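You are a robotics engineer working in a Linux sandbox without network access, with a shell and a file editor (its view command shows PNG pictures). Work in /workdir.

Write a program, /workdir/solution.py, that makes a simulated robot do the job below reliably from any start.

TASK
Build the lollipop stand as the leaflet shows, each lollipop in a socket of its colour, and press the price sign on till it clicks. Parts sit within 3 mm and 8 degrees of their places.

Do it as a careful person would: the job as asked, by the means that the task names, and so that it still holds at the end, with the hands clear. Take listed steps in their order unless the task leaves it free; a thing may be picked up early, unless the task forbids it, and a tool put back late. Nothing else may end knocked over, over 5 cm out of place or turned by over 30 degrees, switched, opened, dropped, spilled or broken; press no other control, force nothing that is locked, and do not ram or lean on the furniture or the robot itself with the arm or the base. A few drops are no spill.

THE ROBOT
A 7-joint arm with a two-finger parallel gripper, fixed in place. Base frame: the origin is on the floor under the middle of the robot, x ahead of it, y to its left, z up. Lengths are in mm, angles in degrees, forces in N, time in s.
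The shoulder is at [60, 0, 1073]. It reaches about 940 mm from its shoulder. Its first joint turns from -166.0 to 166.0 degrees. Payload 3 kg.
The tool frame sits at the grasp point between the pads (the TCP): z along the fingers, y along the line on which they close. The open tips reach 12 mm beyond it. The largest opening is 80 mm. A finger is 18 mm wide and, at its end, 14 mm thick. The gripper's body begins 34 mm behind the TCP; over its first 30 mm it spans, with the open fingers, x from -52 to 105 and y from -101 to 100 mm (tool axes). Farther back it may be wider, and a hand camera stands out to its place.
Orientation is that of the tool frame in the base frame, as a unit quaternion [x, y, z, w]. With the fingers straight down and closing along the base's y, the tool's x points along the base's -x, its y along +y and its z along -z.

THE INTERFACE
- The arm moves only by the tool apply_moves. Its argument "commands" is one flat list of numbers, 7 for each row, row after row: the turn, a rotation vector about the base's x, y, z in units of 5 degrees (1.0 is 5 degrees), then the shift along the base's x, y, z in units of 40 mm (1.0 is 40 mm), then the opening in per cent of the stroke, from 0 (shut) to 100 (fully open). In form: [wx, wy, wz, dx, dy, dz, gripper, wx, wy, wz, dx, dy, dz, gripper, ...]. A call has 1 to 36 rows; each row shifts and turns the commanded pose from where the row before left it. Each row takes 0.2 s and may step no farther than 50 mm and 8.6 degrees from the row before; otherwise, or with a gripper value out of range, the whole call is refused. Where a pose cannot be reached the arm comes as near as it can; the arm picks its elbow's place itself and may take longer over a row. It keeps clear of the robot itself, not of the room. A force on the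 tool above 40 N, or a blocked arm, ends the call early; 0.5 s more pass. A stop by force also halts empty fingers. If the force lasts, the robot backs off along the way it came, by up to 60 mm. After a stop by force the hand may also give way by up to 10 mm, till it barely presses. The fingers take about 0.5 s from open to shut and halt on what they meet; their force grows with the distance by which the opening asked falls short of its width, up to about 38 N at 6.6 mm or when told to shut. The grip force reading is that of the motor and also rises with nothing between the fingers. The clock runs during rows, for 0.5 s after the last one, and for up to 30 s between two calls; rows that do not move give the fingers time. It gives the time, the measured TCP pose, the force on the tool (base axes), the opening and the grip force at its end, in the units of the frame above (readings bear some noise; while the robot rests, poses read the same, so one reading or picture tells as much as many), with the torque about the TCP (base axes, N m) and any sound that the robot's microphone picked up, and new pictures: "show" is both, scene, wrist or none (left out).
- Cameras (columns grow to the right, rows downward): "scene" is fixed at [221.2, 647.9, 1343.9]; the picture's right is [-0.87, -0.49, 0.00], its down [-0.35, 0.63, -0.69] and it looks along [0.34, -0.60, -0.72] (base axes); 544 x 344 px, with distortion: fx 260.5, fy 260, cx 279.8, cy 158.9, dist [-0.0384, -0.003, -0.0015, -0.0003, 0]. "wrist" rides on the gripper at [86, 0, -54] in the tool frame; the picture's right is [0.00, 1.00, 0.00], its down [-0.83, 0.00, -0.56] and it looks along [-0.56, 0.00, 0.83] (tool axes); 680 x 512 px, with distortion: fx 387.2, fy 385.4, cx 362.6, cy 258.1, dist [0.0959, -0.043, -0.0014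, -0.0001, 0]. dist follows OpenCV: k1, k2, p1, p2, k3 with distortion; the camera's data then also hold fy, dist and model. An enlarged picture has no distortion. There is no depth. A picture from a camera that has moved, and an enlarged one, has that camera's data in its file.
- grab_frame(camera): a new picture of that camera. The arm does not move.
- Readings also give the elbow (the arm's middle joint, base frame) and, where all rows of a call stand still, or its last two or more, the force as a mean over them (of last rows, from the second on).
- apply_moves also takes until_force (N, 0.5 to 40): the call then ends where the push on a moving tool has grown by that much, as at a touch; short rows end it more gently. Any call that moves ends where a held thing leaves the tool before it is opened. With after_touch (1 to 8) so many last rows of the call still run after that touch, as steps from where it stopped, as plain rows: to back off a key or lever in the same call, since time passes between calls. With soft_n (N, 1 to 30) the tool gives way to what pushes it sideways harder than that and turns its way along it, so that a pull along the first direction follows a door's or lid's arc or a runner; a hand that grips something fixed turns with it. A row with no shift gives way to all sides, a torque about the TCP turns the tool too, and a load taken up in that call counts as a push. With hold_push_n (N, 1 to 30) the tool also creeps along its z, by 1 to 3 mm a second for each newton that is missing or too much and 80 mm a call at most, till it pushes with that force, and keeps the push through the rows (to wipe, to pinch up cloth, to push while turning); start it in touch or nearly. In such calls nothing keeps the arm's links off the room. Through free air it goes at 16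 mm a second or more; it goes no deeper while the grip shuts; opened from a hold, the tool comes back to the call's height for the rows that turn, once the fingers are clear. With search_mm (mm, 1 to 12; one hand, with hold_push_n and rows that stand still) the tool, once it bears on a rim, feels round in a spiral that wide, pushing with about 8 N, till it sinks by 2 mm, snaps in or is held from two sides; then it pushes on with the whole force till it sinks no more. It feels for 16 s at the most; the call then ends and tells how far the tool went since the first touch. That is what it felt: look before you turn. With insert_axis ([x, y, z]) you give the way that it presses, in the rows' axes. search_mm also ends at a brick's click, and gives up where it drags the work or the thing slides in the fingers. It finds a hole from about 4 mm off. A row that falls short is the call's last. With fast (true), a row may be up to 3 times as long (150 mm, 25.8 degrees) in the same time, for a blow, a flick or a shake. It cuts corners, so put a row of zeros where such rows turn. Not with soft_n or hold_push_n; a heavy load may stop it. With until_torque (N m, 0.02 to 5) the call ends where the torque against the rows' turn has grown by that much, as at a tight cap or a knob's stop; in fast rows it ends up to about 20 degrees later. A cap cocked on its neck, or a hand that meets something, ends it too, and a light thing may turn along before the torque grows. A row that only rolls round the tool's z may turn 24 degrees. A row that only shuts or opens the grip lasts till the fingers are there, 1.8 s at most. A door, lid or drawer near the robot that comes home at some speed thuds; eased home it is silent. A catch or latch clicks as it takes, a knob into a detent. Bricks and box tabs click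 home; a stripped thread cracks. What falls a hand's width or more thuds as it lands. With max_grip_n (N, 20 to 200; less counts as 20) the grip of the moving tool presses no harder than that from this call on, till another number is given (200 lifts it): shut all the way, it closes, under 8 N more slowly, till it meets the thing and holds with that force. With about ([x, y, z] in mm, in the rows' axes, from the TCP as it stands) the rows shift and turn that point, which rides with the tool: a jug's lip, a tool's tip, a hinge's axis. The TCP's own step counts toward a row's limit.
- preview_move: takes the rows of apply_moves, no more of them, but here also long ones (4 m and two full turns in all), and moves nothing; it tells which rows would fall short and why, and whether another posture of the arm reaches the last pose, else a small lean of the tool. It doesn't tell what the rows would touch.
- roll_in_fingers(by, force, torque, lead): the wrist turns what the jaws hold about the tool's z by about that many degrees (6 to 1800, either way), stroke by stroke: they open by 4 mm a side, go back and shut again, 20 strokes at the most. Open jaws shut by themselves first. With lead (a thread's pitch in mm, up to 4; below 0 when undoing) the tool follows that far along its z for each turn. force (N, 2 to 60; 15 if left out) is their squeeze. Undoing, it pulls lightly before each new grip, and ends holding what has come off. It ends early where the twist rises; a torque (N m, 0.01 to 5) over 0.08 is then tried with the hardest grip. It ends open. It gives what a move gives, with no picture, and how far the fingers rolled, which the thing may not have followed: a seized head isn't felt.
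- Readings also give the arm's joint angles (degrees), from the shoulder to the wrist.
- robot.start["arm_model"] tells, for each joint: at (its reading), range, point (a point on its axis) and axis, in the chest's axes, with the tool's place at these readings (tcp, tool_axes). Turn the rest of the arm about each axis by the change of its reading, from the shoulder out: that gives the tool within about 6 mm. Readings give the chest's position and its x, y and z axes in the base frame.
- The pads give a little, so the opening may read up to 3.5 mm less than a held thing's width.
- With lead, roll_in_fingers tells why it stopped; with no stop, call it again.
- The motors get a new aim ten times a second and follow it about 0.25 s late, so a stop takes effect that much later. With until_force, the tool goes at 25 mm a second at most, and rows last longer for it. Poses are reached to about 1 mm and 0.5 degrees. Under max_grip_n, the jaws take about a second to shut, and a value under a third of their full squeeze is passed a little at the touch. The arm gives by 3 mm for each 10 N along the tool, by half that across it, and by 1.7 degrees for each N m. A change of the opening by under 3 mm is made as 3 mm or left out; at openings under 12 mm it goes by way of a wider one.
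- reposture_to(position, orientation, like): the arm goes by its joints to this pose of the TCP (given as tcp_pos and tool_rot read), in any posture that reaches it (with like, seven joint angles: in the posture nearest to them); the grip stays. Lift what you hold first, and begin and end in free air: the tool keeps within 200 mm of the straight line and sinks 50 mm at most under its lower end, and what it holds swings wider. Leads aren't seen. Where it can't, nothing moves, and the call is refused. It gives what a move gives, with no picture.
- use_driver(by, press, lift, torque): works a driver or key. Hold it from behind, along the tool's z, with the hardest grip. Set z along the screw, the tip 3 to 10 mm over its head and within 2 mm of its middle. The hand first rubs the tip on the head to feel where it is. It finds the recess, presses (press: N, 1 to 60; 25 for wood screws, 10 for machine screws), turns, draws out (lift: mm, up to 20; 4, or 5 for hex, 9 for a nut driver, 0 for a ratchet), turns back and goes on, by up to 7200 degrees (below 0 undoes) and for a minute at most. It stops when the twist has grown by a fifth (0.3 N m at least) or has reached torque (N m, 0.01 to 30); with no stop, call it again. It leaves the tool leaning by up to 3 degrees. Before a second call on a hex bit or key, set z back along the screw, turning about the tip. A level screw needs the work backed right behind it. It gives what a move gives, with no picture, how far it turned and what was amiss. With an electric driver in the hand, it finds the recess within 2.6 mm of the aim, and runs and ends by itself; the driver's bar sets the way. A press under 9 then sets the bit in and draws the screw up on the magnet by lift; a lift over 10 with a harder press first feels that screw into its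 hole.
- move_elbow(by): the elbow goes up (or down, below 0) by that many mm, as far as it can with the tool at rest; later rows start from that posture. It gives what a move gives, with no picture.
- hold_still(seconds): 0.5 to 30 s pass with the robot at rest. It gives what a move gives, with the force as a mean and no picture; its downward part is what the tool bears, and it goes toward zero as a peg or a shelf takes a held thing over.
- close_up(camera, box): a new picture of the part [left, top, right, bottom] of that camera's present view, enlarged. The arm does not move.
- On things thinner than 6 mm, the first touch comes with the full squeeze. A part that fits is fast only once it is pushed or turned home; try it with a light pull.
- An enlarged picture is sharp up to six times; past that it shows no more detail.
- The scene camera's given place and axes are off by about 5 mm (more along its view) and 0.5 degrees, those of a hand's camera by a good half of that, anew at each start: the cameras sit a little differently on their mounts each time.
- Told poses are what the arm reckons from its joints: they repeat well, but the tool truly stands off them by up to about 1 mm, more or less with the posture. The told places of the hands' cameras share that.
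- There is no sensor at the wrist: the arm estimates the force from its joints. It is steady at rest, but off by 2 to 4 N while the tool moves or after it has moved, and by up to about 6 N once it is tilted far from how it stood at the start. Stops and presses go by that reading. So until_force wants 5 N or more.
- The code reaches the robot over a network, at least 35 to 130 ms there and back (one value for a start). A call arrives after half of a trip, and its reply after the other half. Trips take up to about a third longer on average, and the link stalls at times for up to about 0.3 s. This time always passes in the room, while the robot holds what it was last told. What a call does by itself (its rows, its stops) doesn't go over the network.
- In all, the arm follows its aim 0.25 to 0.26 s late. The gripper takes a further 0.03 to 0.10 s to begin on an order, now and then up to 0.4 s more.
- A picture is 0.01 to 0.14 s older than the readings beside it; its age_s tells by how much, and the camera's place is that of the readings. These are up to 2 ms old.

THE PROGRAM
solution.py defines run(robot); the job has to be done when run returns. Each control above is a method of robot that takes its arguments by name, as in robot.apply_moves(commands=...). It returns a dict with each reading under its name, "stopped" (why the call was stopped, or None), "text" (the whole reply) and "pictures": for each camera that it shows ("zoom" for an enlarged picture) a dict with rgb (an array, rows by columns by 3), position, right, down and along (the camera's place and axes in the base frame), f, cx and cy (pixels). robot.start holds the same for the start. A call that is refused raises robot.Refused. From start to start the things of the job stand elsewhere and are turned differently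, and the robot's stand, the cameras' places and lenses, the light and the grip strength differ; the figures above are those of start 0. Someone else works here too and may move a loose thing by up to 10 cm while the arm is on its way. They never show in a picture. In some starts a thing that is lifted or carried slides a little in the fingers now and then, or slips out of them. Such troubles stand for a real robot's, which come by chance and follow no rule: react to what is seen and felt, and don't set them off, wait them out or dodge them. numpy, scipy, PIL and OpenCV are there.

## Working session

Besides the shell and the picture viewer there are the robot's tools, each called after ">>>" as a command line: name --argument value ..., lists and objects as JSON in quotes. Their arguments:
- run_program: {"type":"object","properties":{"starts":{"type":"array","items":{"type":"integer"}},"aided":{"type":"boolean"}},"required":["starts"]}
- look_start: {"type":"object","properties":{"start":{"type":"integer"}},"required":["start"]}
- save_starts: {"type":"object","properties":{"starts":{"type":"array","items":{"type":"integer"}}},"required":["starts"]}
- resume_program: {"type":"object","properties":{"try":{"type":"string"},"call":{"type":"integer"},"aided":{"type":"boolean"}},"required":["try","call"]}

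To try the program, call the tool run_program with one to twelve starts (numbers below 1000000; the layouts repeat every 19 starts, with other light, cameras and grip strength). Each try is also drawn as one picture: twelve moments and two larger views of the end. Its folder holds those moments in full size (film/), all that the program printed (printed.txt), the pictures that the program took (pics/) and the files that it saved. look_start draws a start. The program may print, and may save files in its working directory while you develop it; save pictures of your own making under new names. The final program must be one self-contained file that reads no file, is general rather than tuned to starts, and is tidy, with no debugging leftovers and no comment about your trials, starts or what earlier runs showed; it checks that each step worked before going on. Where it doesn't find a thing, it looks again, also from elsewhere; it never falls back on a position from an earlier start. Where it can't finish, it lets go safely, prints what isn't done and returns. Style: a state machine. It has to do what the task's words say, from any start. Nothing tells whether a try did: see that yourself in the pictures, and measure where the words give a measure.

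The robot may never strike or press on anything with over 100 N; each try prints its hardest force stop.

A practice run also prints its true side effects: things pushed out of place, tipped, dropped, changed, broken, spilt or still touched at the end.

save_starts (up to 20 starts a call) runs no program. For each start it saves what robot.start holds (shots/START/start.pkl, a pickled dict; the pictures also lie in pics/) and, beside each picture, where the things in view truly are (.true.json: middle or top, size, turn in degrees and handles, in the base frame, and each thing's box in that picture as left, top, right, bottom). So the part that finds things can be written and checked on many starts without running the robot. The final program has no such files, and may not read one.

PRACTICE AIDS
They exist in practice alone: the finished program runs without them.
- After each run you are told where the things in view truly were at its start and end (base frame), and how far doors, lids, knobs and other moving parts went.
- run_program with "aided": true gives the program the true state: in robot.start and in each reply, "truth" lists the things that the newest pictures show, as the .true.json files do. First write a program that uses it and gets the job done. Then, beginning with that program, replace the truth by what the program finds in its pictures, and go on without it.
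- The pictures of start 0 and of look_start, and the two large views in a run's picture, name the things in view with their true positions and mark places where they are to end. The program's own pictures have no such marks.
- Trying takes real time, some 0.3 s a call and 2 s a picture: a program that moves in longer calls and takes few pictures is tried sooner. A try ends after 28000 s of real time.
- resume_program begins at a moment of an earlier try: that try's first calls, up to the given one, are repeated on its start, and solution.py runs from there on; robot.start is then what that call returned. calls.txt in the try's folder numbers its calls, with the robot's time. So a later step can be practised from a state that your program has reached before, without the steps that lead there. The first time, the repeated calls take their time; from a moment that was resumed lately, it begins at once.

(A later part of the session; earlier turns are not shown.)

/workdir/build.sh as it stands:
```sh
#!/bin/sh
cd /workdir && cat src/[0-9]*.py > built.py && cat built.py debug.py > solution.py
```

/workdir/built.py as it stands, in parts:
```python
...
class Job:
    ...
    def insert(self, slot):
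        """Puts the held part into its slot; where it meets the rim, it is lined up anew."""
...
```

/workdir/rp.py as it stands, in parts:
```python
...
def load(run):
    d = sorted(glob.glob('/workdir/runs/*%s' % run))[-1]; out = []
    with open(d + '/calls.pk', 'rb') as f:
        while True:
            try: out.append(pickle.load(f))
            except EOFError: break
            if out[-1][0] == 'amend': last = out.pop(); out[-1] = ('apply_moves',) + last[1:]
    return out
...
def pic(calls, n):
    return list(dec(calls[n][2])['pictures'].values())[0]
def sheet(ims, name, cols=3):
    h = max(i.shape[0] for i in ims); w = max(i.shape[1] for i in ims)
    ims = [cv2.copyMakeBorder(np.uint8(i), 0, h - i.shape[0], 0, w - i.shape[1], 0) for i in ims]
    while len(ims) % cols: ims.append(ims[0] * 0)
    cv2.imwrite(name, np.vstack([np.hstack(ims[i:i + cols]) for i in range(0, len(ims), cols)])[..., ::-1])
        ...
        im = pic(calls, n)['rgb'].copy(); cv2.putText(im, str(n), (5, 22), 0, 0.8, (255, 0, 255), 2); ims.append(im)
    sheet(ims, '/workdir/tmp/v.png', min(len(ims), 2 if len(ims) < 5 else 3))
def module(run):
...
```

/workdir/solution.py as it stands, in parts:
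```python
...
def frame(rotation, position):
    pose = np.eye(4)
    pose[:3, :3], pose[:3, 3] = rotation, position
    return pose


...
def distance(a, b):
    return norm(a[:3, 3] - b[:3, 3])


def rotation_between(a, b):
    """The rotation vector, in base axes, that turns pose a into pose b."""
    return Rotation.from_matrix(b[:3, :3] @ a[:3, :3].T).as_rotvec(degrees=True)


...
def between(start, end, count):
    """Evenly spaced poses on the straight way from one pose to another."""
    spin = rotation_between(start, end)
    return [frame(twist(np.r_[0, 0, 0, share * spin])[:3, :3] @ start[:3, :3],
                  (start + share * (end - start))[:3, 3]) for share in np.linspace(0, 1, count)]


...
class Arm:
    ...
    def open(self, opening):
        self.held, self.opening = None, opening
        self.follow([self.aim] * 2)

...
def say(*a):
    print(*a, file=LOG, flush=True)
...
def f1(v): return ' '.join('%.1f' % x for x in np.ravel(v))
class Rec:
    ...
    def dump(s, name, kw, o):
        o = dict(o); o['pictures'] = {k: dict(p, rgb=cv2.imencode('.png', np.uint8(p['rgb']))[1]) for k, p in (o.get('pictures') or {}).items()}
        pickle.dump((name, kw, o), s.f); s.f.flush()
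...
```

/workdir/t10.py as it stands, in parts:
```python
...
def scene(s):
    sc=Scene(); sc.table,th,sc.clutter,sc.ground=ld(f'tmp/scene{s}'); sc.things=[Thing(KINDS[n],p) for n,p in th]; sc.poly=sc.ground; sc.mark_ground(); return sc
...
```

View /workdir/runs/022_start50/film.png

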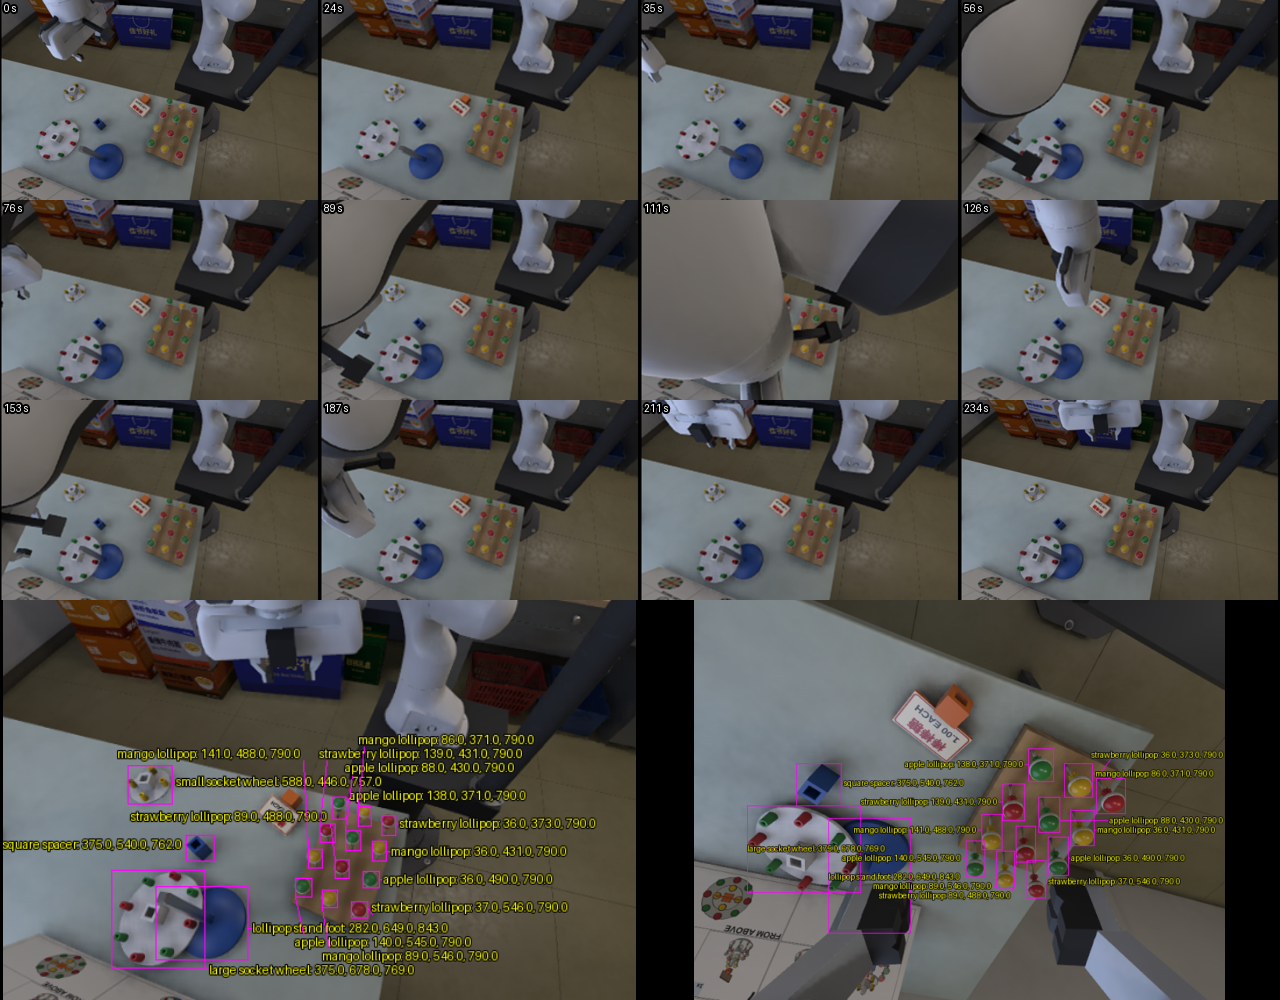

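```bash
cd /workdir && cp -r src src_v5 && cat > fault.py <<'EOF'


# ======================= dev only: drops things on purpose
ODDS = {'lollipop': 0, 'spacer': 0, 'large wheel': 1, 'small wheel': 0, 'price sign': 0, 'foot': 0}
SALT, MOST_DROPS, STOP_AFTER = 0, 4, 'large wheel'
_getattr = Rec.__getattr__
class Enough(BaseException): pass
def _faulty(s, name):
    f = _getattr(s, name)
    def call(**kw):
        arm = JOB.arm; d = s.__dict__
        if 'rng' not in d: d['rng'] = np.random.default_rng(int(abs(s.start['tcp_pos'][0]) * 10) + SALT); d['lift'] = None; d['drops'] = 0
        if STOP_AFTER and any(t.slot and t.kind.name == STOP_AFTER for t in JOB.scene.things) and name == 'grab_frame': f(**kw); raise Enough()
        if not arm.held: d['lift'] = None
        elif name in ('apply_moves', 'reposture_to'):
            nm = 'lollipop' if arm.held.kind.flavour else arm.held.kind.name
            if d['lift'] is None:
                d['lift'] = int(d['rng'].choice([1, 2, 3], p=[0.35, 0.5, 0.15])) if d['rng'].random() < ODDS[nm] and d['drops'] < MOST_DROPS else -1
            d['lift'] -= 1
            if d['lift'] == -1:
                share = d['rng'].uniform(0.15, 1); g = (arm.width + 4) / 0.8
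                if name == 'apply_moves':
                    rows = np.reshape(kw['commands'], (-1, 7)).copy(); k = int(np.ceil(share * len(rows))); rows = rows[:k]; rows[-2:, 6] = g
                else:
                    goal = frame(Rotation.from_quat(kw['orientation']).as_matrix(), kw['position']); n = int(max(distance(arm.pose, goal) / 30, norm(rotation_between(arm.pose, goal)) / 7)) + 2
                    P = between(arm.pose, goal, n); rows = np.array([(*rotation_between(a, b) / 5, *(b - a)[:3, 3] / 40, 0) for a, b in zip(P, P[1:])]); rows = rows[:min(33, int(np.ceil(share * len(rows))))]; rows[-2:, 6] = g
                s.r.apply_moves(commands=np.ravel(rows).tolist() + [0, 0, 0, 0, 0, 0, g] * 2)
                o = dict(s.r.apply_moves(commands=[0, 0, 0, 0, 0, 0, 0] * 3), stopped='the held thing left the tool')
                d['drops'] += 1; s.n += 1; say('!! DROP', nm, f1(o['tcp_pos'])); print('DROP', nm, 'from %.0f' % (o['tcp_pos'][2] - 740), 'at', s.n)
                s.dump(name, kw, o)
                return o
        return f(**kw)
    return call
Rec.__getattr__ = _faulty
_run = run
def run(robot):
    try: _run(robot)
    except Enough: print('enough')
EOF
sed -i 's/if big and s > 0.5 or s < 0.42 and .grip. not in l:/if state != "SEARCH" and (big and s > 0.5 or s < 0.42 and "grip" not in l):/' lg.py
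./build.sh && cat fault.py >> solution.py && python -c "import ast;ast.parse(open('solution.py').read())"
```

```text
(no output)
```

>>> run_program --starts '[45,46,47,49,51,52,53,54]'

```text
start 45: the program ran to its end; ended at 502 s after 271 calls; force stops 0; side effects: none; picture: runs/023_start45/film.png
truly, at the start (base frame, mm): lollipop stand foot middle [393.0, 704.0, 843.0], turned 14.0 degrees; large socket wheel middle [593.0, 671.0, 757.0], turned -8.0 degrees; square spacer middle [500.0, 513.0, 762.0], turned 84.0 degrees; small socket wheel middle [721.0, 484.0, 757.0], turned 2.0 degrees; strawberry lollipop middle [148.0, 618.0, 790.0], turned -174.0 degrees; apple lollipop middle [210.0, 507.0, 790.0], turned -174.0 degrees; strawberry lollipop middle [90.0, 670.0, 790.0], turned -174.0 degrees; apple lollipop middle [153.0, 560.0, 790.0], turned -174.0 degrees; strawberry lollipop middle [107.0, 498.0, 790.0], turned -174.0 degrees; apple lollipop middle [192.0, 680.0, 790.0], turned -174.0 degrees; strawberry lollipop middle [204.0, 567.0, 790.0], turned -174.0 degrees; apple lollipop middle [95.0, 615.0, 790.0], turned -174.0 degrees; mango lollipop middle [158.0, 502.0, 790.0], turned -174.0 degrees; mango lollipop middle [142.0, 676.0, 790.0], turned -174.0 degrees; mango lollipop middle [102.0, 556.0, 790.0], turned -174.0 degrees; mango lollipop middle [199.0, 623.0, 790.0], turned -174.0 degrees
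truly, at the end (base frame, mm): lollipop stand foot middle [323.0, 623.0, 843.0], turned 14.0 degrees; large socket wheel middle [414.0, 644.0, 770.0], turned 7.0 degrees; square spacer middle [500.0, 513.0, 762.0], turned 84.0 degrees; small socket wheel middle [721.0, 484.0, 757.0], turned 2.0 degrees; strawberry lollipop middle [148.0, 618.0, 790.0], turned -174.0 degrees; apple lollipop middle [210.0, 507.0, 790.0], turned -174.0 degrees; strawberry lollipop middle [90.0, 670.0, 790.0], turned -174.0 degrees; apple lollipop middle [153.0, 560.0, 790.0], turned -174.0 degrees; strawberry lollipop middle [107.0, 498.0, 790.0], turned -174.0 degrees; apple lollipop middle [192.0, 680.0, 790.0], turned -174.0 degrees; strawberry lollipop middle [204.0, 567.0, 790.0], turned -174.0 degrees; apple lollipop middle [95.0, 615.0, 790.0], turned -174.0 degrees; mango lollipop middle [158.0, 502.0, 790.0], turned -174.0 degrees; mango lollipop middle [142.0, 676.0, 790.0], turned -174.0 degrees; mango lollipop middle [102.0, 556.0, 790.0], turned -174.0 degrees; mango lollipop middle [199.0, 623.0, 790.0], turned -174.0 degrees
Setback in CALIBRATE: the hand fell short of its aim (stopped in row 4: the arm was blocked (arm near the robot's body); the commanded pose is now the measured one)
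DROP large wheel from 331 at 53
Setback in CARRY: the large wheel slipped out of the fingers
DROP large wheel from 331 at 67
Setback in CARRY: the large wheel slipped out of the fingers
Setback in PICK: the large wheel or a neighbour isn't where it was
Setback in PICK: the large wheel or a neighbour isn't where it was
Can't go on: not found: large wheel
Not done: mount a large wheel, mount a red lollipop, mount a green lollipop, mount a red lollipop, mount a green lollipop, mount a red lollipop, mount a green lollipop, mount a red lollipop, mount a green lollipop, mount a spacer, mount a small wheel, mount a yellow lollipop, mount a yellow lollipop, mount a yellow lollipop, mount a yellow lollipop, mount a price sign, press the sign on
setbacks 5 real 548 cpu 74

start 46: the program ran to its end; ended at 127 s after 79 calls; force stops 0; side effects: none; picture: runs/023_start46/film.png
truly, at the start (base frame, mm): lollipop stand foot middle [652.0, 341.0, 843.0], turned -98.0 degrees; large socket wheel middle [910.0, 161.0, 757.0], turned -107.0 degrees; square spacer middle [552.0, 197.0, 762.0], turned 118.0 degrees; small socket wheel middle [751.0, 5.0, 757.0], turned -124.0 degrees; strawberry lollipop middle [473.0, 444.0, 790.0], turned 148.0 degrees; apple lollipop middle [453.0, 318.0, 790.0], turned 148.0 degrees; strawberry lollipop middle [459.0, 520.0, 790.0], turned 148.0 degrees; apple lollipop middle [442.0, 394.0, 790.0], turned 148.0 degrees; strawberry lollipop middle [367.0, 373.0, 790.0], turned 148.0 degrees; apple lollipop middle [546.0, 465.0, 790.0], turned 148.0 degrees; strawberry lollipop middle [486.0, 369.0, 790.0], turned 148.0 degrees; apple lollipop middle [429.0, 473.0, 790.0], turned 148.0 degrees; mango lollipop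 middle [409.0, 346.0, 790.0], turned 148.0 degrees; mango lollipop middle [504.0, 493.0, 790.0], turned 148.0 degrees; mango lollipop middle [398.0, 422.0, 790.0], turned 148.0 degrees; mango lollipop middle [517.0, 416.0, 790.0], turned 148.0 degrees
truly, at the end (base frame, mm): lollipop stand foot middle [652.0, 341.0, 843.0], turned -98.0 degrees; large socket wheel middle [792.0, 361.0, 759.0], turned -179.0 degrees; square spacer middle [552.0, 197.0, 762.0], turned 118.0 degrees; small socket wheel middle [751.0, 5.0, 757.0], turned -124.0 degrees; strawberry lollipop middle [473.0, 444.0, 790.0], turned 148.0 degrees; apple lollipop middle [453.0, 318.0, 790.0], turned 148.0 degrees; strawberry lollipop middle [459.0, 520.0, 790.0], turned 148.0 degrees; apple lollipop middle [442.0, 394.0, 790.0], turned 148.0 degrees; strawberry lollipop middle [367.0, 373.0, 790.0], turned 148.0 degrees; apple lollipop middle [546.0, 465.0, 790.0], turned 148.0 degrees; strawberry lollipop middle [486.0, 369.0, 790.0], turned 148.0 degrees; apple lollipop middle [429.0, 473.0, 790.0], turned 148.0 degrees; mango lollipop middle [409.0, 346.0, 790.0], turned 148.0 degrees; mango lollipop middle [504.0, 493.0, 790.0], turned 148.0 degrees; mango lollipop middle [398.0, 422.0, 790.0], turned 148.0 degrees; mango lollipop middle [517.0, 416.0, 790.0], turned 148.0 degrees
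DROP large wheel from 331 at 34
Setback in PICK: the large wheel slipped out of the fingers
DROP large wheel from 332 at 49
Setback in CARRY: the large wheel slipped out of the fingers
Can't go on: not found: large wheel, price sign
Not done: mount a large wheel, mount a red lollipop, mount a green lollipop, mount a red lollipop, mount a green lollipop, mount a red lollipop, mount a green lollipop, mount a red lollipop, mount a green lollipop, mount a spacer, mount a small wheel, mount a yellow lollipop, mount a yellow lollipop, mount a yellow lollipop, mount a yellow lollipop, mount a price sign, press the sign on
setbacks 2 real 170 cpu 22

start 47: the program ran to its end; ended at 80 s after 57 calls; force stops 0; side effects: none; picture: runs/023_start47/film.png
truly, at the start (base frame, mm): lollipop stand foot middle [619.0, 128.0, 843.0], turned 145.0 degrees; large socket wheel middle [889.0, -15.0, 757.0], turned -134.0 degrees; square spacer middle [744.0, 32.0, 762.0], turned -117.0 degrees; small socket wheel middle [799.0, -173.0, 757.0], turned 170.0 degrees; strawberry lollipop middle [538.0, 317.0, 790.0], turned 131.0 degrees; apple lollipop middle [483.0, 201.0, 790.0], turned 131.0 degrees; strawberry lollipop middle [547.0, 394.0, 790.0], turned 131.0 degrees; apple lollipop middle [494.0, 278.0, 790.0], turned 131.0 degrees; strawberry lollipop middle [416.0, 279.0, 790.0], turned 131.0 degrees; apple lollipop middle [614.0, 316.0, 790.0], turned 131.0 degrees; strawberry lollipop middle [529.0, 241.0, 790.0], turned 131.0 degrees; apple lollipop middle [504.0, 358.0, 790.0], turned 131.0 degrees; mango lollipop middle [449.0, 241.0, 790.0], turned 131.0 degrees; mango lollipop middle [581.0, 355.0, 790.0], turned 131.0 degrees; mango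 lollipop middle [460.0, 318.0, 790.0], turned 131.0 degrees; mango lollipop middle [572.0, 278.0, 790.0], turned 131.0 degrees
truly, at the end (base frame, mm): lollipop stand foot middle [619.0, 128.0, 843.0], turned 145.0 degrees; large socket wheel middle [619.0, 128.0, 779.0], turned -125.0 degrees; square spacer middle [744.0, 32.0, 762.0], turned -117.0 degrees; small socket wheel middle [799.0, -173.0, 757.0], turned 170.0 degrees; strawberry lollipop middle [538.0, 317.0, 790.0], turned 131.0 degrees; apple lollipop middle [483.0, 201.0, 790.0], turned 131.0 degrees; strawberry lollipop middle [547.0, 394.0, 790.0], turned 131.0 degrees; apple lollipop middle [494.0, 278.0, 790.0], turned 131.0 degrees; strawberry lollipop middle [416.0, 279.0, 790.0], turned 131.0 degrees; apple lollipop middle [614.0, 316.0, 790.0], turned 131.0 degrees; strawberry lollipop middle [529.0, 241.0, 790.0], turned 131.0 degrees; apple lollipop middle [504.0, 358.0, 790.0], turned 131.0 degrees; mango lollipop middle [449.0, 241.0, 790.0], turned 131.0 degrees; mango lollipop middle [581.0, 355.0, 790.0], turned 131.0 degrees; mango lollipop middle [460.0, 318.0, 790.0], turned 131.0 degrees; mango lollipop middle [572.0, 278.0, 790.0], turned 131.0 degrees
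DROP large wheel from 211 at 33
Setback in PICK: the large wheel slipped out of the fingers
DROP large wheel from 276 at 49
Setback in PLACE: the large wheel slipped out of the fingers
enough

start 49: the program ran to its end; ended at 99 s after 72 calls; force stops 0; side effects: none; picture: runs/023_start49/film.png
truly, at the start (base frame, mm): lollipop stand foot middle [379.0, 516.0, 843.0], turned -141.0 degrees; large socket wheel middle [637.0, 570.0, 757.0], turned 34.0 degrees; square spacer middle [499.0, 396.0, 762.0], turned 137.0 degrees; small socket wheel middle [639.0, 341.0, 757.0], turned -48.0 degrees; strawberry lollipop middle [176.0, 639.0, 790.0], turned 170.0 degrees; apple lollipop middle [206.0, 514.0, 790.0], turned 170.0 degrees; strawberry lollipop middle [135.0, 704.0, 790.0], turned 170.0 degrees; apple lollipop middle [166.0, 581.0, 790.0], turned 170.0 degrees; strawberry lollipop middle [105.0, 533.0, 790.0], turned 170.0 degrees; apple lollipop middle [236.0, 686.0, 790.0], turned 170.0 degrees; strawberry lollipop middle [217.0, 574.0, 790.0], turned 170.0 degrees; apple lollipop middle [124.0, 649.0, 790.0], turned 170.0 degrees; mango lollipop middle [154.0, 523.0, 790.0], turned 170.0 degrees; mango lollipop middle [186.0, 695.0, 790.0], turned 170.0 degrees; mango lollipop middle [115.0, 590.0, 790.0], turned 170.0 degrees; mango lollipop middle [228.0, 629.0, 790.0], turned 170.0 degrees
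truly, at the end (base frame, mm): lollipop stand foot middle [379.0, 516.0, 843.0], turned -141.0 degrees; large socket wheel middle [379.0, 516.0, 779.0], turned 37.0 degrees; square spacer middle [499.0, 396.0, 762.0], turned 137.0 degrees; small socket wheel middle [639.0, 341.0, 757.0], turned -48.0 degrees; strawberry lollipop middle [176.0, 639.0, 790.0], turned 170.0 degrees; strawberry lollipop middle [135.0, 704.0, 790.0], turned 170.0 degrees; apple lollipop middle [166.0, 581.0, 790.0], turned 170.0 degrees; strawberry lollipop middle [105.0, 533.0, 790.0], turned 170.0 degrees; apple lollipop middle [236.0, 686.0, 790.0], turned 170.0 degrees; strawberry lollipop middle [217.0, 574.0, 790.0], turned 170.0 degrees; apple lollipop middle [124.0, 649.0, 790.0], turned 170.0 degrees; mango lollipop middle [154.0, 523.0, 790.0], turned 170.0 degrees; mango lollipop middle [186.0, 695.0, 790.0], turned 170.0 degrees; mango lollipop middle [115.0, 590.0, 790.0], turned 170.0 degrees; mango lollipop middle [228.0, 629.0, 790.0], turned 170.0 degrees; lollipop block middle [170.0, 610.0, 752.0], turned -10.0 degrees
DROP large wheel from 331 at 34
Setback in CARRY: the large wheel slipped out of the fingers
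DROP large wheel from 132 at 47
Setback in PICK: the large wheel slipped out of the fingers
DROP large wheel from 303 at 63
Setback in PLACE: the large wheel slipped out of the fingers
enough

start 51: the program ran to its end; ended at 175 s after 111 calls; force stops 0; side effects: none; picture: runs/023_start51/film.png
truly, at the start (base frame, mm): lollipop stand foot middle [619.0, 548.0, 843.0], turned -111.0 degrees; large socket wheel middle [825.0, 449.0, 757.0], turned 16.0 degrees; square spacer middle [708.0, 285.0, 762.0], turned -44.0 degrees; small socket wheel middle [831.0, 244.0, 757.0], turned -86.0 degrees; strawberry lollipop middle [418.0, 505.0, 790.0], turned 174.0 degrees; apple lollipop middle [456.0, 383.0, 790.0], turned 174.0 degrees; strawberry lollipop middle [373.0, 568.0, 790.0], turned 174.0 degrees; apple lollipop middle [412.0, 447.0, 790.0], turned 174.0 degrees; strawberry lollipop middle [354.0, 395.0, 790.0], turned 174.0 degrees; apple lollipop middle [475.0, 556.0, 790.0], turned 174.0 degrees; strawberry lollipop middle [463.0, 443.0, 790.0], turned 174.0 degrees; apple lollipop middle [366.0, 512.0, 790.0], turned 174.0 degrees; mango lollipop middle [404.0, 389.0, 790.0], turned 174.0 degrees; mango lollipop middle [425.0, 562.0, 790.0], turned 174.0 degrees; mango lollipop middle [360.0, 453.0, 790.0], turned 174.0 degrees; mango lollipop middle [470.0, 499.0, 790.0], turned 174.0 degrees
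truly, at the end (base frame, mm): lollipop stand foot middle [592.0, 519.0, 843.0], turned -111.0 degrees; square spacer middle [708.0, 285.0, 762.0], turned -44.0 degrees; small socket wheel middle [831.0, 244.0, 757.0], turned -86.0 degrees; strawberry lollipop middle [418.0, 505.0, 790.0], turned 174.0 degrees; apple lollipop middle [456.0, 383.0, 790.0], turned 174.0 degrees; strawberry lollipop middle [373.0, 568.0, 790.0], turned 174.0 degrees; apple lollipop middle [412.0, 447.0, 790.0], turned 174.0 degrees; strawberry lollipop middle [354.0, 395.0, 790.0], turned 174.0 degrees; apple lollipop middle [475.0, 556.0, 790.0], turned 174.0 degrees; strawberry lollipop middle [463.0, 443.0, 790.0], turned 174.0 degrees; apple lollipop middle [366.0, 512.0, 790.0], turned 174.0 degrees; mango lollipop middle [404.0, 389.0, 790.0], turned 174.0 degrees; mango lollipop middle [425.0, 562.0, 790.0], turned 174.0 degrees; mango lollipop middle [360.0, 453.0, 790.0], turned 174.0 degrees; mango lollipop middle [470.0, 499.0, 790.0], turned 174.0 degrees; price sign middle [621.0, 380.0, 752.0], turned 72.0 degrees
Setback in CARRY: the hand fell short of its aim (stopped in row 6: the force on the tool changed by as much as was asked; the commanded pose now lies on the row's line, as far along as the tool got)
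Setback in PICK: the fingers missed the large wheel
DROP large wheel from 131 at 66
Setback in PICK: the large wheel slipped out of the fingers
DROP large wheel from 330 at 81
Setback in CARRY: the large wheel slipped out of the fingers
Can't go on: not found: large wheel
Not done: mount a large wheel, mount a red lollipop, mount a green lollipop, mount a red lollipop, mount a green lollipop, mount a red lollipop, mount a green lollipop, mount a red lollipop, mount a green lollipop, mount a spacer, mount a small wheel, mount a yellow lollipop, mount a yellow lollipop, mount a yellow lollipop, mount a yellow lollipop, mount a price sign, press the sign on
setbacks 4 real 210 cpu 22

start 52: the program ran to its end; ended at 122 s after 67 calls; force stops 0; side effects: none; picture: runs/023_start52/film.png
truly, at the start (base frame, mm): lollipop stand foot middle [328.0, 450.0, 843.0], turned -132.0 degrees; large socket wheel middle [567.0, 365.0, 757.0], turned -9.0 degrees; square spacer middle [311.0, 304.0, 762.0], turned 9.0 degrees; small socket wheel middle [513.0, 181.0, 757.0], turned -39.0 degrees; strawberry lollipop middle [171.0, 654.0, 790.0], turned 154.0 degrees; apple lollipop middle [166.0, 526.0, 790.0], turned 154.0 degrees; strawberry lollipop middle [149.0, 728.0, 790.0], turned 155.0 degrees; apple lollipop middle [146.0, 601.0, 790.0], turned 155.0 degrees; strawberry lollipop middle [74.0, 571.0, 790.0], turned 155.0 degrees; apple lollipop middle [241.0, 683.0, 790.0], turned 154.0 degrees; strawberry lollipop middle [193.0, 581.0, 790.0], turned 154.0 degrees; apple lollipop middle [124.0, 678.0, 790.0], turned 154.0 degrees; mango lollipop middle [119.0, 549.0, 790.0], turned 154.0 degrees; mango lollipop middle [196.0, 706.0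, 790.0], turned 155.0 degrees; mango lollipop middle [99.0, 624.0, 790.0], turned 154.0 degrees; mango lollipop middle [218.0, 631.0, 790.0], turned 154.0 degrees
truly, at the end (base frame, mm): lollipop stand foot middle [328.0, 450.0, 843.0], turned -132.0 degrees; large socket wheel middle [490.0, 340.0, 757.0], turned -124.0 degrees; square spacer middle [311.0, 304.0, 762.0], turned 9.0 degrees; small socket wheel middle [513.0, 181.0, 757.0], turned -39.0 degrees; strawberry lollipop middle [171.0, 654.0, 790.0], turned 154.0 degrees; apple lollipop middle [166.0, 526.0, 790.0], turned 154.0 degrees; strawberry lollipop middle [149.0, 728.0, 790.0], turned 155.0 degrees; apple lollipop middle [146.0, 601.0, 790.0], turned 155.0 degrees; strawberry lollipop middle [74.0, 571.0, 790.0], turned 155.0 degrees; apple lollipop middle [241.0, 683.0, 790.0], turned 154.0 degrees; strawberry lollipop middle [193.0, 581.0, 790.0], turned 154.0 degrees; apple lollipop middle [124.0, 678.0, 790.0], turned 154.0 degrees; mango lollipop middle [119.0, 549.0, 790.0], turned 154.0 degrees; mango lollipop middle [196.0, 706.0, 790.0], turned 155.0 degrees; mango lollipop middle [99.0, 624.0, 790.0], turned 154.0 degrees; mango lollipop middle [218.0, 631.0, 790.0], turned 154.0 degrees
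DROP large wheel from 330 at 34
Setback in CARRY: the large wheel slipped out of the fingers
Can't go on: not found: large wheel
Not done: mount a large wheel, mount a red lollipop, mount a green lollipop, mount a red lollipop, mount a green lollipop, mount a red lollipop, mount a green lollipop, mount a red lollipop, mount a green lollipop, mount a spacer, mount a small wheel, mount a yellow lollipop, mount a yellow lollipop, mount a yellow lollipop, mount a yellow lollipop, mount a price sign, press the sign on
setbacks 1 real 157 cpu 22

start 53: the program ran to its end; ended at 137 s after 82 calls; force stops 0; side effects: none; picture: runs/023_start53/film.png
truly, at the start (base frame, mm): lollipop stand foot middle [510.0, 582.0, 843.0], turned -22.0 degrees; large socket wheel middle [652.0, 390.0, 757.0], turned 147.0 degrees; square spacer middle [558.0, 265.0, 762.0], turned -88.0 degrees; small socket wheel middle [690.0, 182.0, 757.0], turned 60.0 degrees; strawberry lollipop middle [318.0, 654.0, 790.0], turned 136.0 degrees; apple lollipop middle [273.0, 534.0, 790.0], turned 136.0 degrees; strawberry lollipop middle [320.0, 731.0, 790.0], turned 136.0 degrees; apple lollipop middle [277.0, 612.0, 790.0], turned 136.0 degrees; strawberry lollipop middle [200.0, 606.0, 790.0], turned 136.0 degrees; apple lollipop middle [394.0, 660.0, 790.0], turned 136.0 degrees; strawberry lollipop middle [315.0, 578.0, 790.0], turned 136.0 degrees; apple lollipop middle [281.0, 692.0, 790.0], turned 136.0 degrees; mango lollipop middle [235.0, 570.0, 790.0], turned 136.0 degrees; mango lollipop middle [358.0, 695.0, 790.0], turned 136.0 degrees; mango lollipop middle [240.0, 648.0, 790.0], turned 136.0 degrees; mango lollipop middle [355.0, 618.0, 790.0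], turned 136.0 degrees
truly, at the end (base frame, mm): 
DROP large wheel from 329 at 49
Setback in CARRY: the large wheel slipped out of the fingers
Can't go on: not found: large wheel
Not done: mount a large wheel, mount a red lollipop, mount a green lollipop, mount a red lollipop, mount a green lollipop, mount a red lollipop, mount a green lollipop, mount a red lollipop, mount a green lollipop, mount a spacer, mount a small wheel, mount a yellow lollipop, mount a yellow lollipop, mount a yellow lollipop, mount a yellow lollipop, mount a price sign, press the sign on
setbacks 1 real 178 cpu 19

start 54: the program ran to its end; ended at 85 s after 60 calls; force stops 0; side effects: none; picture: runs/023_start54/film.png
truly, at the start (base frame, mm): lollipop stand foot middle [465.0, 492.0, 843.0], turned -171.0 degrees; large socket wheel middle [741.0, 533.0, 757.0], turned -113.0 degrees; square spacer middle [540.0, 706.0, 762.0], turned -140.0 degrees; small socket wheel middle [818.0, 339.0, 757.0], turned 131.0 degrees; strawberry lollipop middle [290.0, 471.0, 790.0], turned 172.0 degrees; apple lollipop middle [324.0, 348.0, 790.0], turned 172.0 degrees; strawberry lollipop middle [246.0, 535.0, 790.0], turned 172.0 degrees; apple lollipop middle [282.0, 413.0, 790.0], turned 172.0 degrees; strawberry lollipop middle [222.0, 363.0, 790.0], turned 172.0 degrees; apple lollipop middle [347.0, 520.0, 790.0], turned 172.0 degrees; strawberry lollipop middle [332.0, 408.0, 790.0], turned 172.0 degrees; apple lollipop middle [237.0, 479.0, 790.0], turned 172.0 degrees; mango lollipop middle [272.0, 355.0, 790.0], turned 172.0 degrees; mango lollipop middle [297.0, 528.0, 790.0], turned 172.0 degrees; mango lollipop middle [230.0, 420.0, 790.0],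 turned 172.0 degrees; mango lollipop middle [341.0, 464.0, 790.0], turned 172.0 degrees
truly, at the end (base frame, mm): lollipop stand foot middle [465.0, 492.0, 843.0], turned -171.0 degrees; large socket wheel middle [465.0, 492.0, 779.0], turned -82.0 degrees; square spacer middle [540.0, 706.0, 762.0], turned -140.0 degrees; small socket wheel middle [818.0, 339.0, 757.0], turned 131.0 degrees; strawberry lollipop middle [290.0, 471.0, 790.0], turned 172.0 degrees; apple lollipop middle [324.0, 348.0, 790.0], turned 172.0 degrees; strawberry lollipop middle [246.0, 535.0, 790.0], turned 172.0 degrees; apple lollipop middle [282.0, 413.0, 790.0], turned 172.0 degrees; strawberry lollipop middle [222.0, 363.0, 790.0], turned 172.0 degrees; apple lollipop middle [347.0, 520.0, 790.0], turned 172.0 degrees; strawberry lollipop middle [332.0, 408.0, 790.0], turned 172.0 degrees; apple lollipop middle [237.0, 479.0, 790.0], turned 172.0 degrees; mango lollipop middle [272.0, 355.0, 790.0], turned 172.0 degrees; mango lollipop middle [297.0, 528.0, 790.0], turned 172.0 degrees; mango lollipop middle [230.0, 420.0, 790.0], turned 172.0 degrees; mango lollipop middle [341.0, 464.0, 790.0], turned 172.0 degrees
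DROP large wheel from 327 at 35
Setback in CARRY: the large wheel slipped out of the fingers
DROP large wheel from 276 at 52
Setback in PLACE: the large wheel slipped out of the fingers
enough
```

```bash
cd /workdir && cat > tmp/s1.py <<'EOF'
import sys; sys.path.insert(0,'/workdir')
from rp import *
ims=[]
for run,n in [('023_start46',49),('023_start51',81),('023_start52',34),('023_start53',49),('023_start45',67),('022_start48',258)]:
    c=load(run); ks=[i for i in range(n,len(c)) if c[i][0]=='grab_frame'][:1]
    for k in ks:
        im=pic(c,k)['rgb'].copy(); cv2.putText(im,run+' '+str(k),(5,22),0,0.8,(255,0,255),2); ims.append(cv2.resize(im,None,fx=.7,fy=.7,interpolation=cv2.INTER_AREA))
sheet(ims,'/workdir/tmp/v.png',3)
EOF
python tmp/s1.py; grep -n "CARRY" -A4 runs/023_start51/log.txt | head -30 | cut -c1-200
```

```text
45:== CARRY cpu 10 
46- #33 apply 6 t=47.2 593.1 520.5 941.6 F -0.4 1.6 1.1 w 15.8 q 42 37 2 87 5 45 -29 stopped in row 6: the force on the tool changed by as much as was asked; the commanded pose now lies on the row's l
47-!! Setback the hand fell short of its aim (stopped in row 6: the force on the tool changed by as much as was asked; the commanded pose now lies on the row's line, as far along as the tool got)
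48-== RECOVER cpu 10 
49- #34 apply 36 t=49.3 592.2 520.8 940.7 F 0.5 2.5 1.4 w 14.0 q 42 37 2 87 5 45 -29 stopped in row 7: the force on the tool changed by as much as was asked; the commanded pose now lies on the row's l
--
126:== CARRY cpu 17 
127-!! DROP large wheel 637.7 457.7 1070.5
128-!! Setback the large wheel slipped out of the fingers
129-== RECOVER cpu 17 
130- #82 apply 2 t=127.3 637.7 457.7 1070.5 F 1.3 4.6 2.4 w 12.0 q 20 28 19 87 9 52 -51  
```

View /workdir/tmp/v.png

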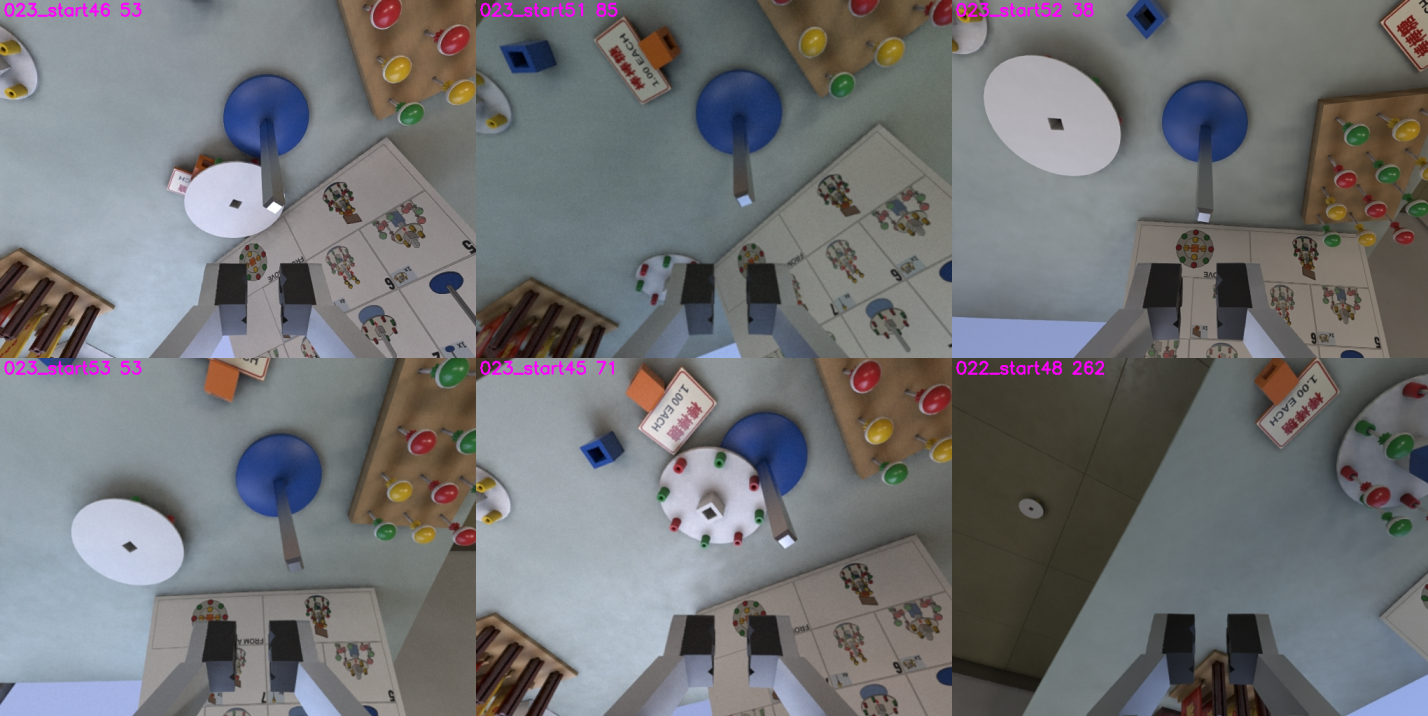

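```bash
cd /workdir && sed -i "s/^ODDS = .*/ODDS = {'lollipop': 0, 'spacer': 0.4, 'large wheel': 0, 'small wheel': 0.6, 'price sign': 0.5, 'foot': 0}/; s/^SALT, MOST.*/SALT, MOST_DROPS, STOP_AFTER = 0, 5, None/" fault.py && ./build.sh && cat fault.py >> solution.py; sed -n 30,45p runs/023_start51/log.txt | cut -c1-180; grep -h "== CARRY" -A1 runs/022*/log.txt runs/019*/log.txt | grep " 94[0-9]\.[0-9] F" | cut -c1-120
```

```text
    settle_stand  s0.73 n347 at 619.1 548.5 739.6 d -0.1 -1.4 1.7 -0.0 0.0 -0.0
    settle_stand  s0.80 n1335 at 618.7 548.1 740.6 d -0.4 -0.4 1.0 -0.0 -0.0 -0.0
== CHOOSE cpu 9 
== PICK cpu 9 ('foot', 'cost 0.4', 'table')
 #25 repos 0 t=36.8 618.3 548.3 1070.2 F -0.2 -0.2 1.9 w 80.0 q 43 40 1 64 5 66 -27  
 #26 grab_frame
    refresh foot s0.93 n67 at 618.8 548.0 739.8 d 0.1 -0.0 -0.7 0.0 -0.0 0.0
 #27 apply 3 t=38.2 619.2 548.0 977.6 F 0.7 1.1 3.3 w 36.0 q 42 42 2 72 5 54 -28  
 #28 grab_frame
    refresh foot s0.96 n108 at 618.5 548.7 738.3 d -0.3 0.7 -1.6 -0.0 -0.0 0.3
    refit foot s0.88 n335 at 618.4 548.5 738.8 d -0.1 -0.2 0.5 -0.2 0.0 -0.2
 #29 apply 1 t=39.2 619.0 547.8 977.0 F -0.2 2.6 1.6 w 36.0 q 42 42 2 72 5 54 -28  
 #30 apply 11 t=42.1 619.0 547.8 926.6 F -2.1 1.5 2.6 w 36.0 q 42 46 2 74 5 49 -29  
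 #31 apply 2 t=43.3 618.5 548.0 926.4 F -2.4 0.6 3.4 w 14.0 q 42 46 2 74 5 49 -29  
 #32 apply 2 t=44.7 618.7 548.9 937.8 F 0.6 1.4 -13.1 w 14.0 q 42 45 2 74 5 50 -28  
== CARRY cpu 10 
```

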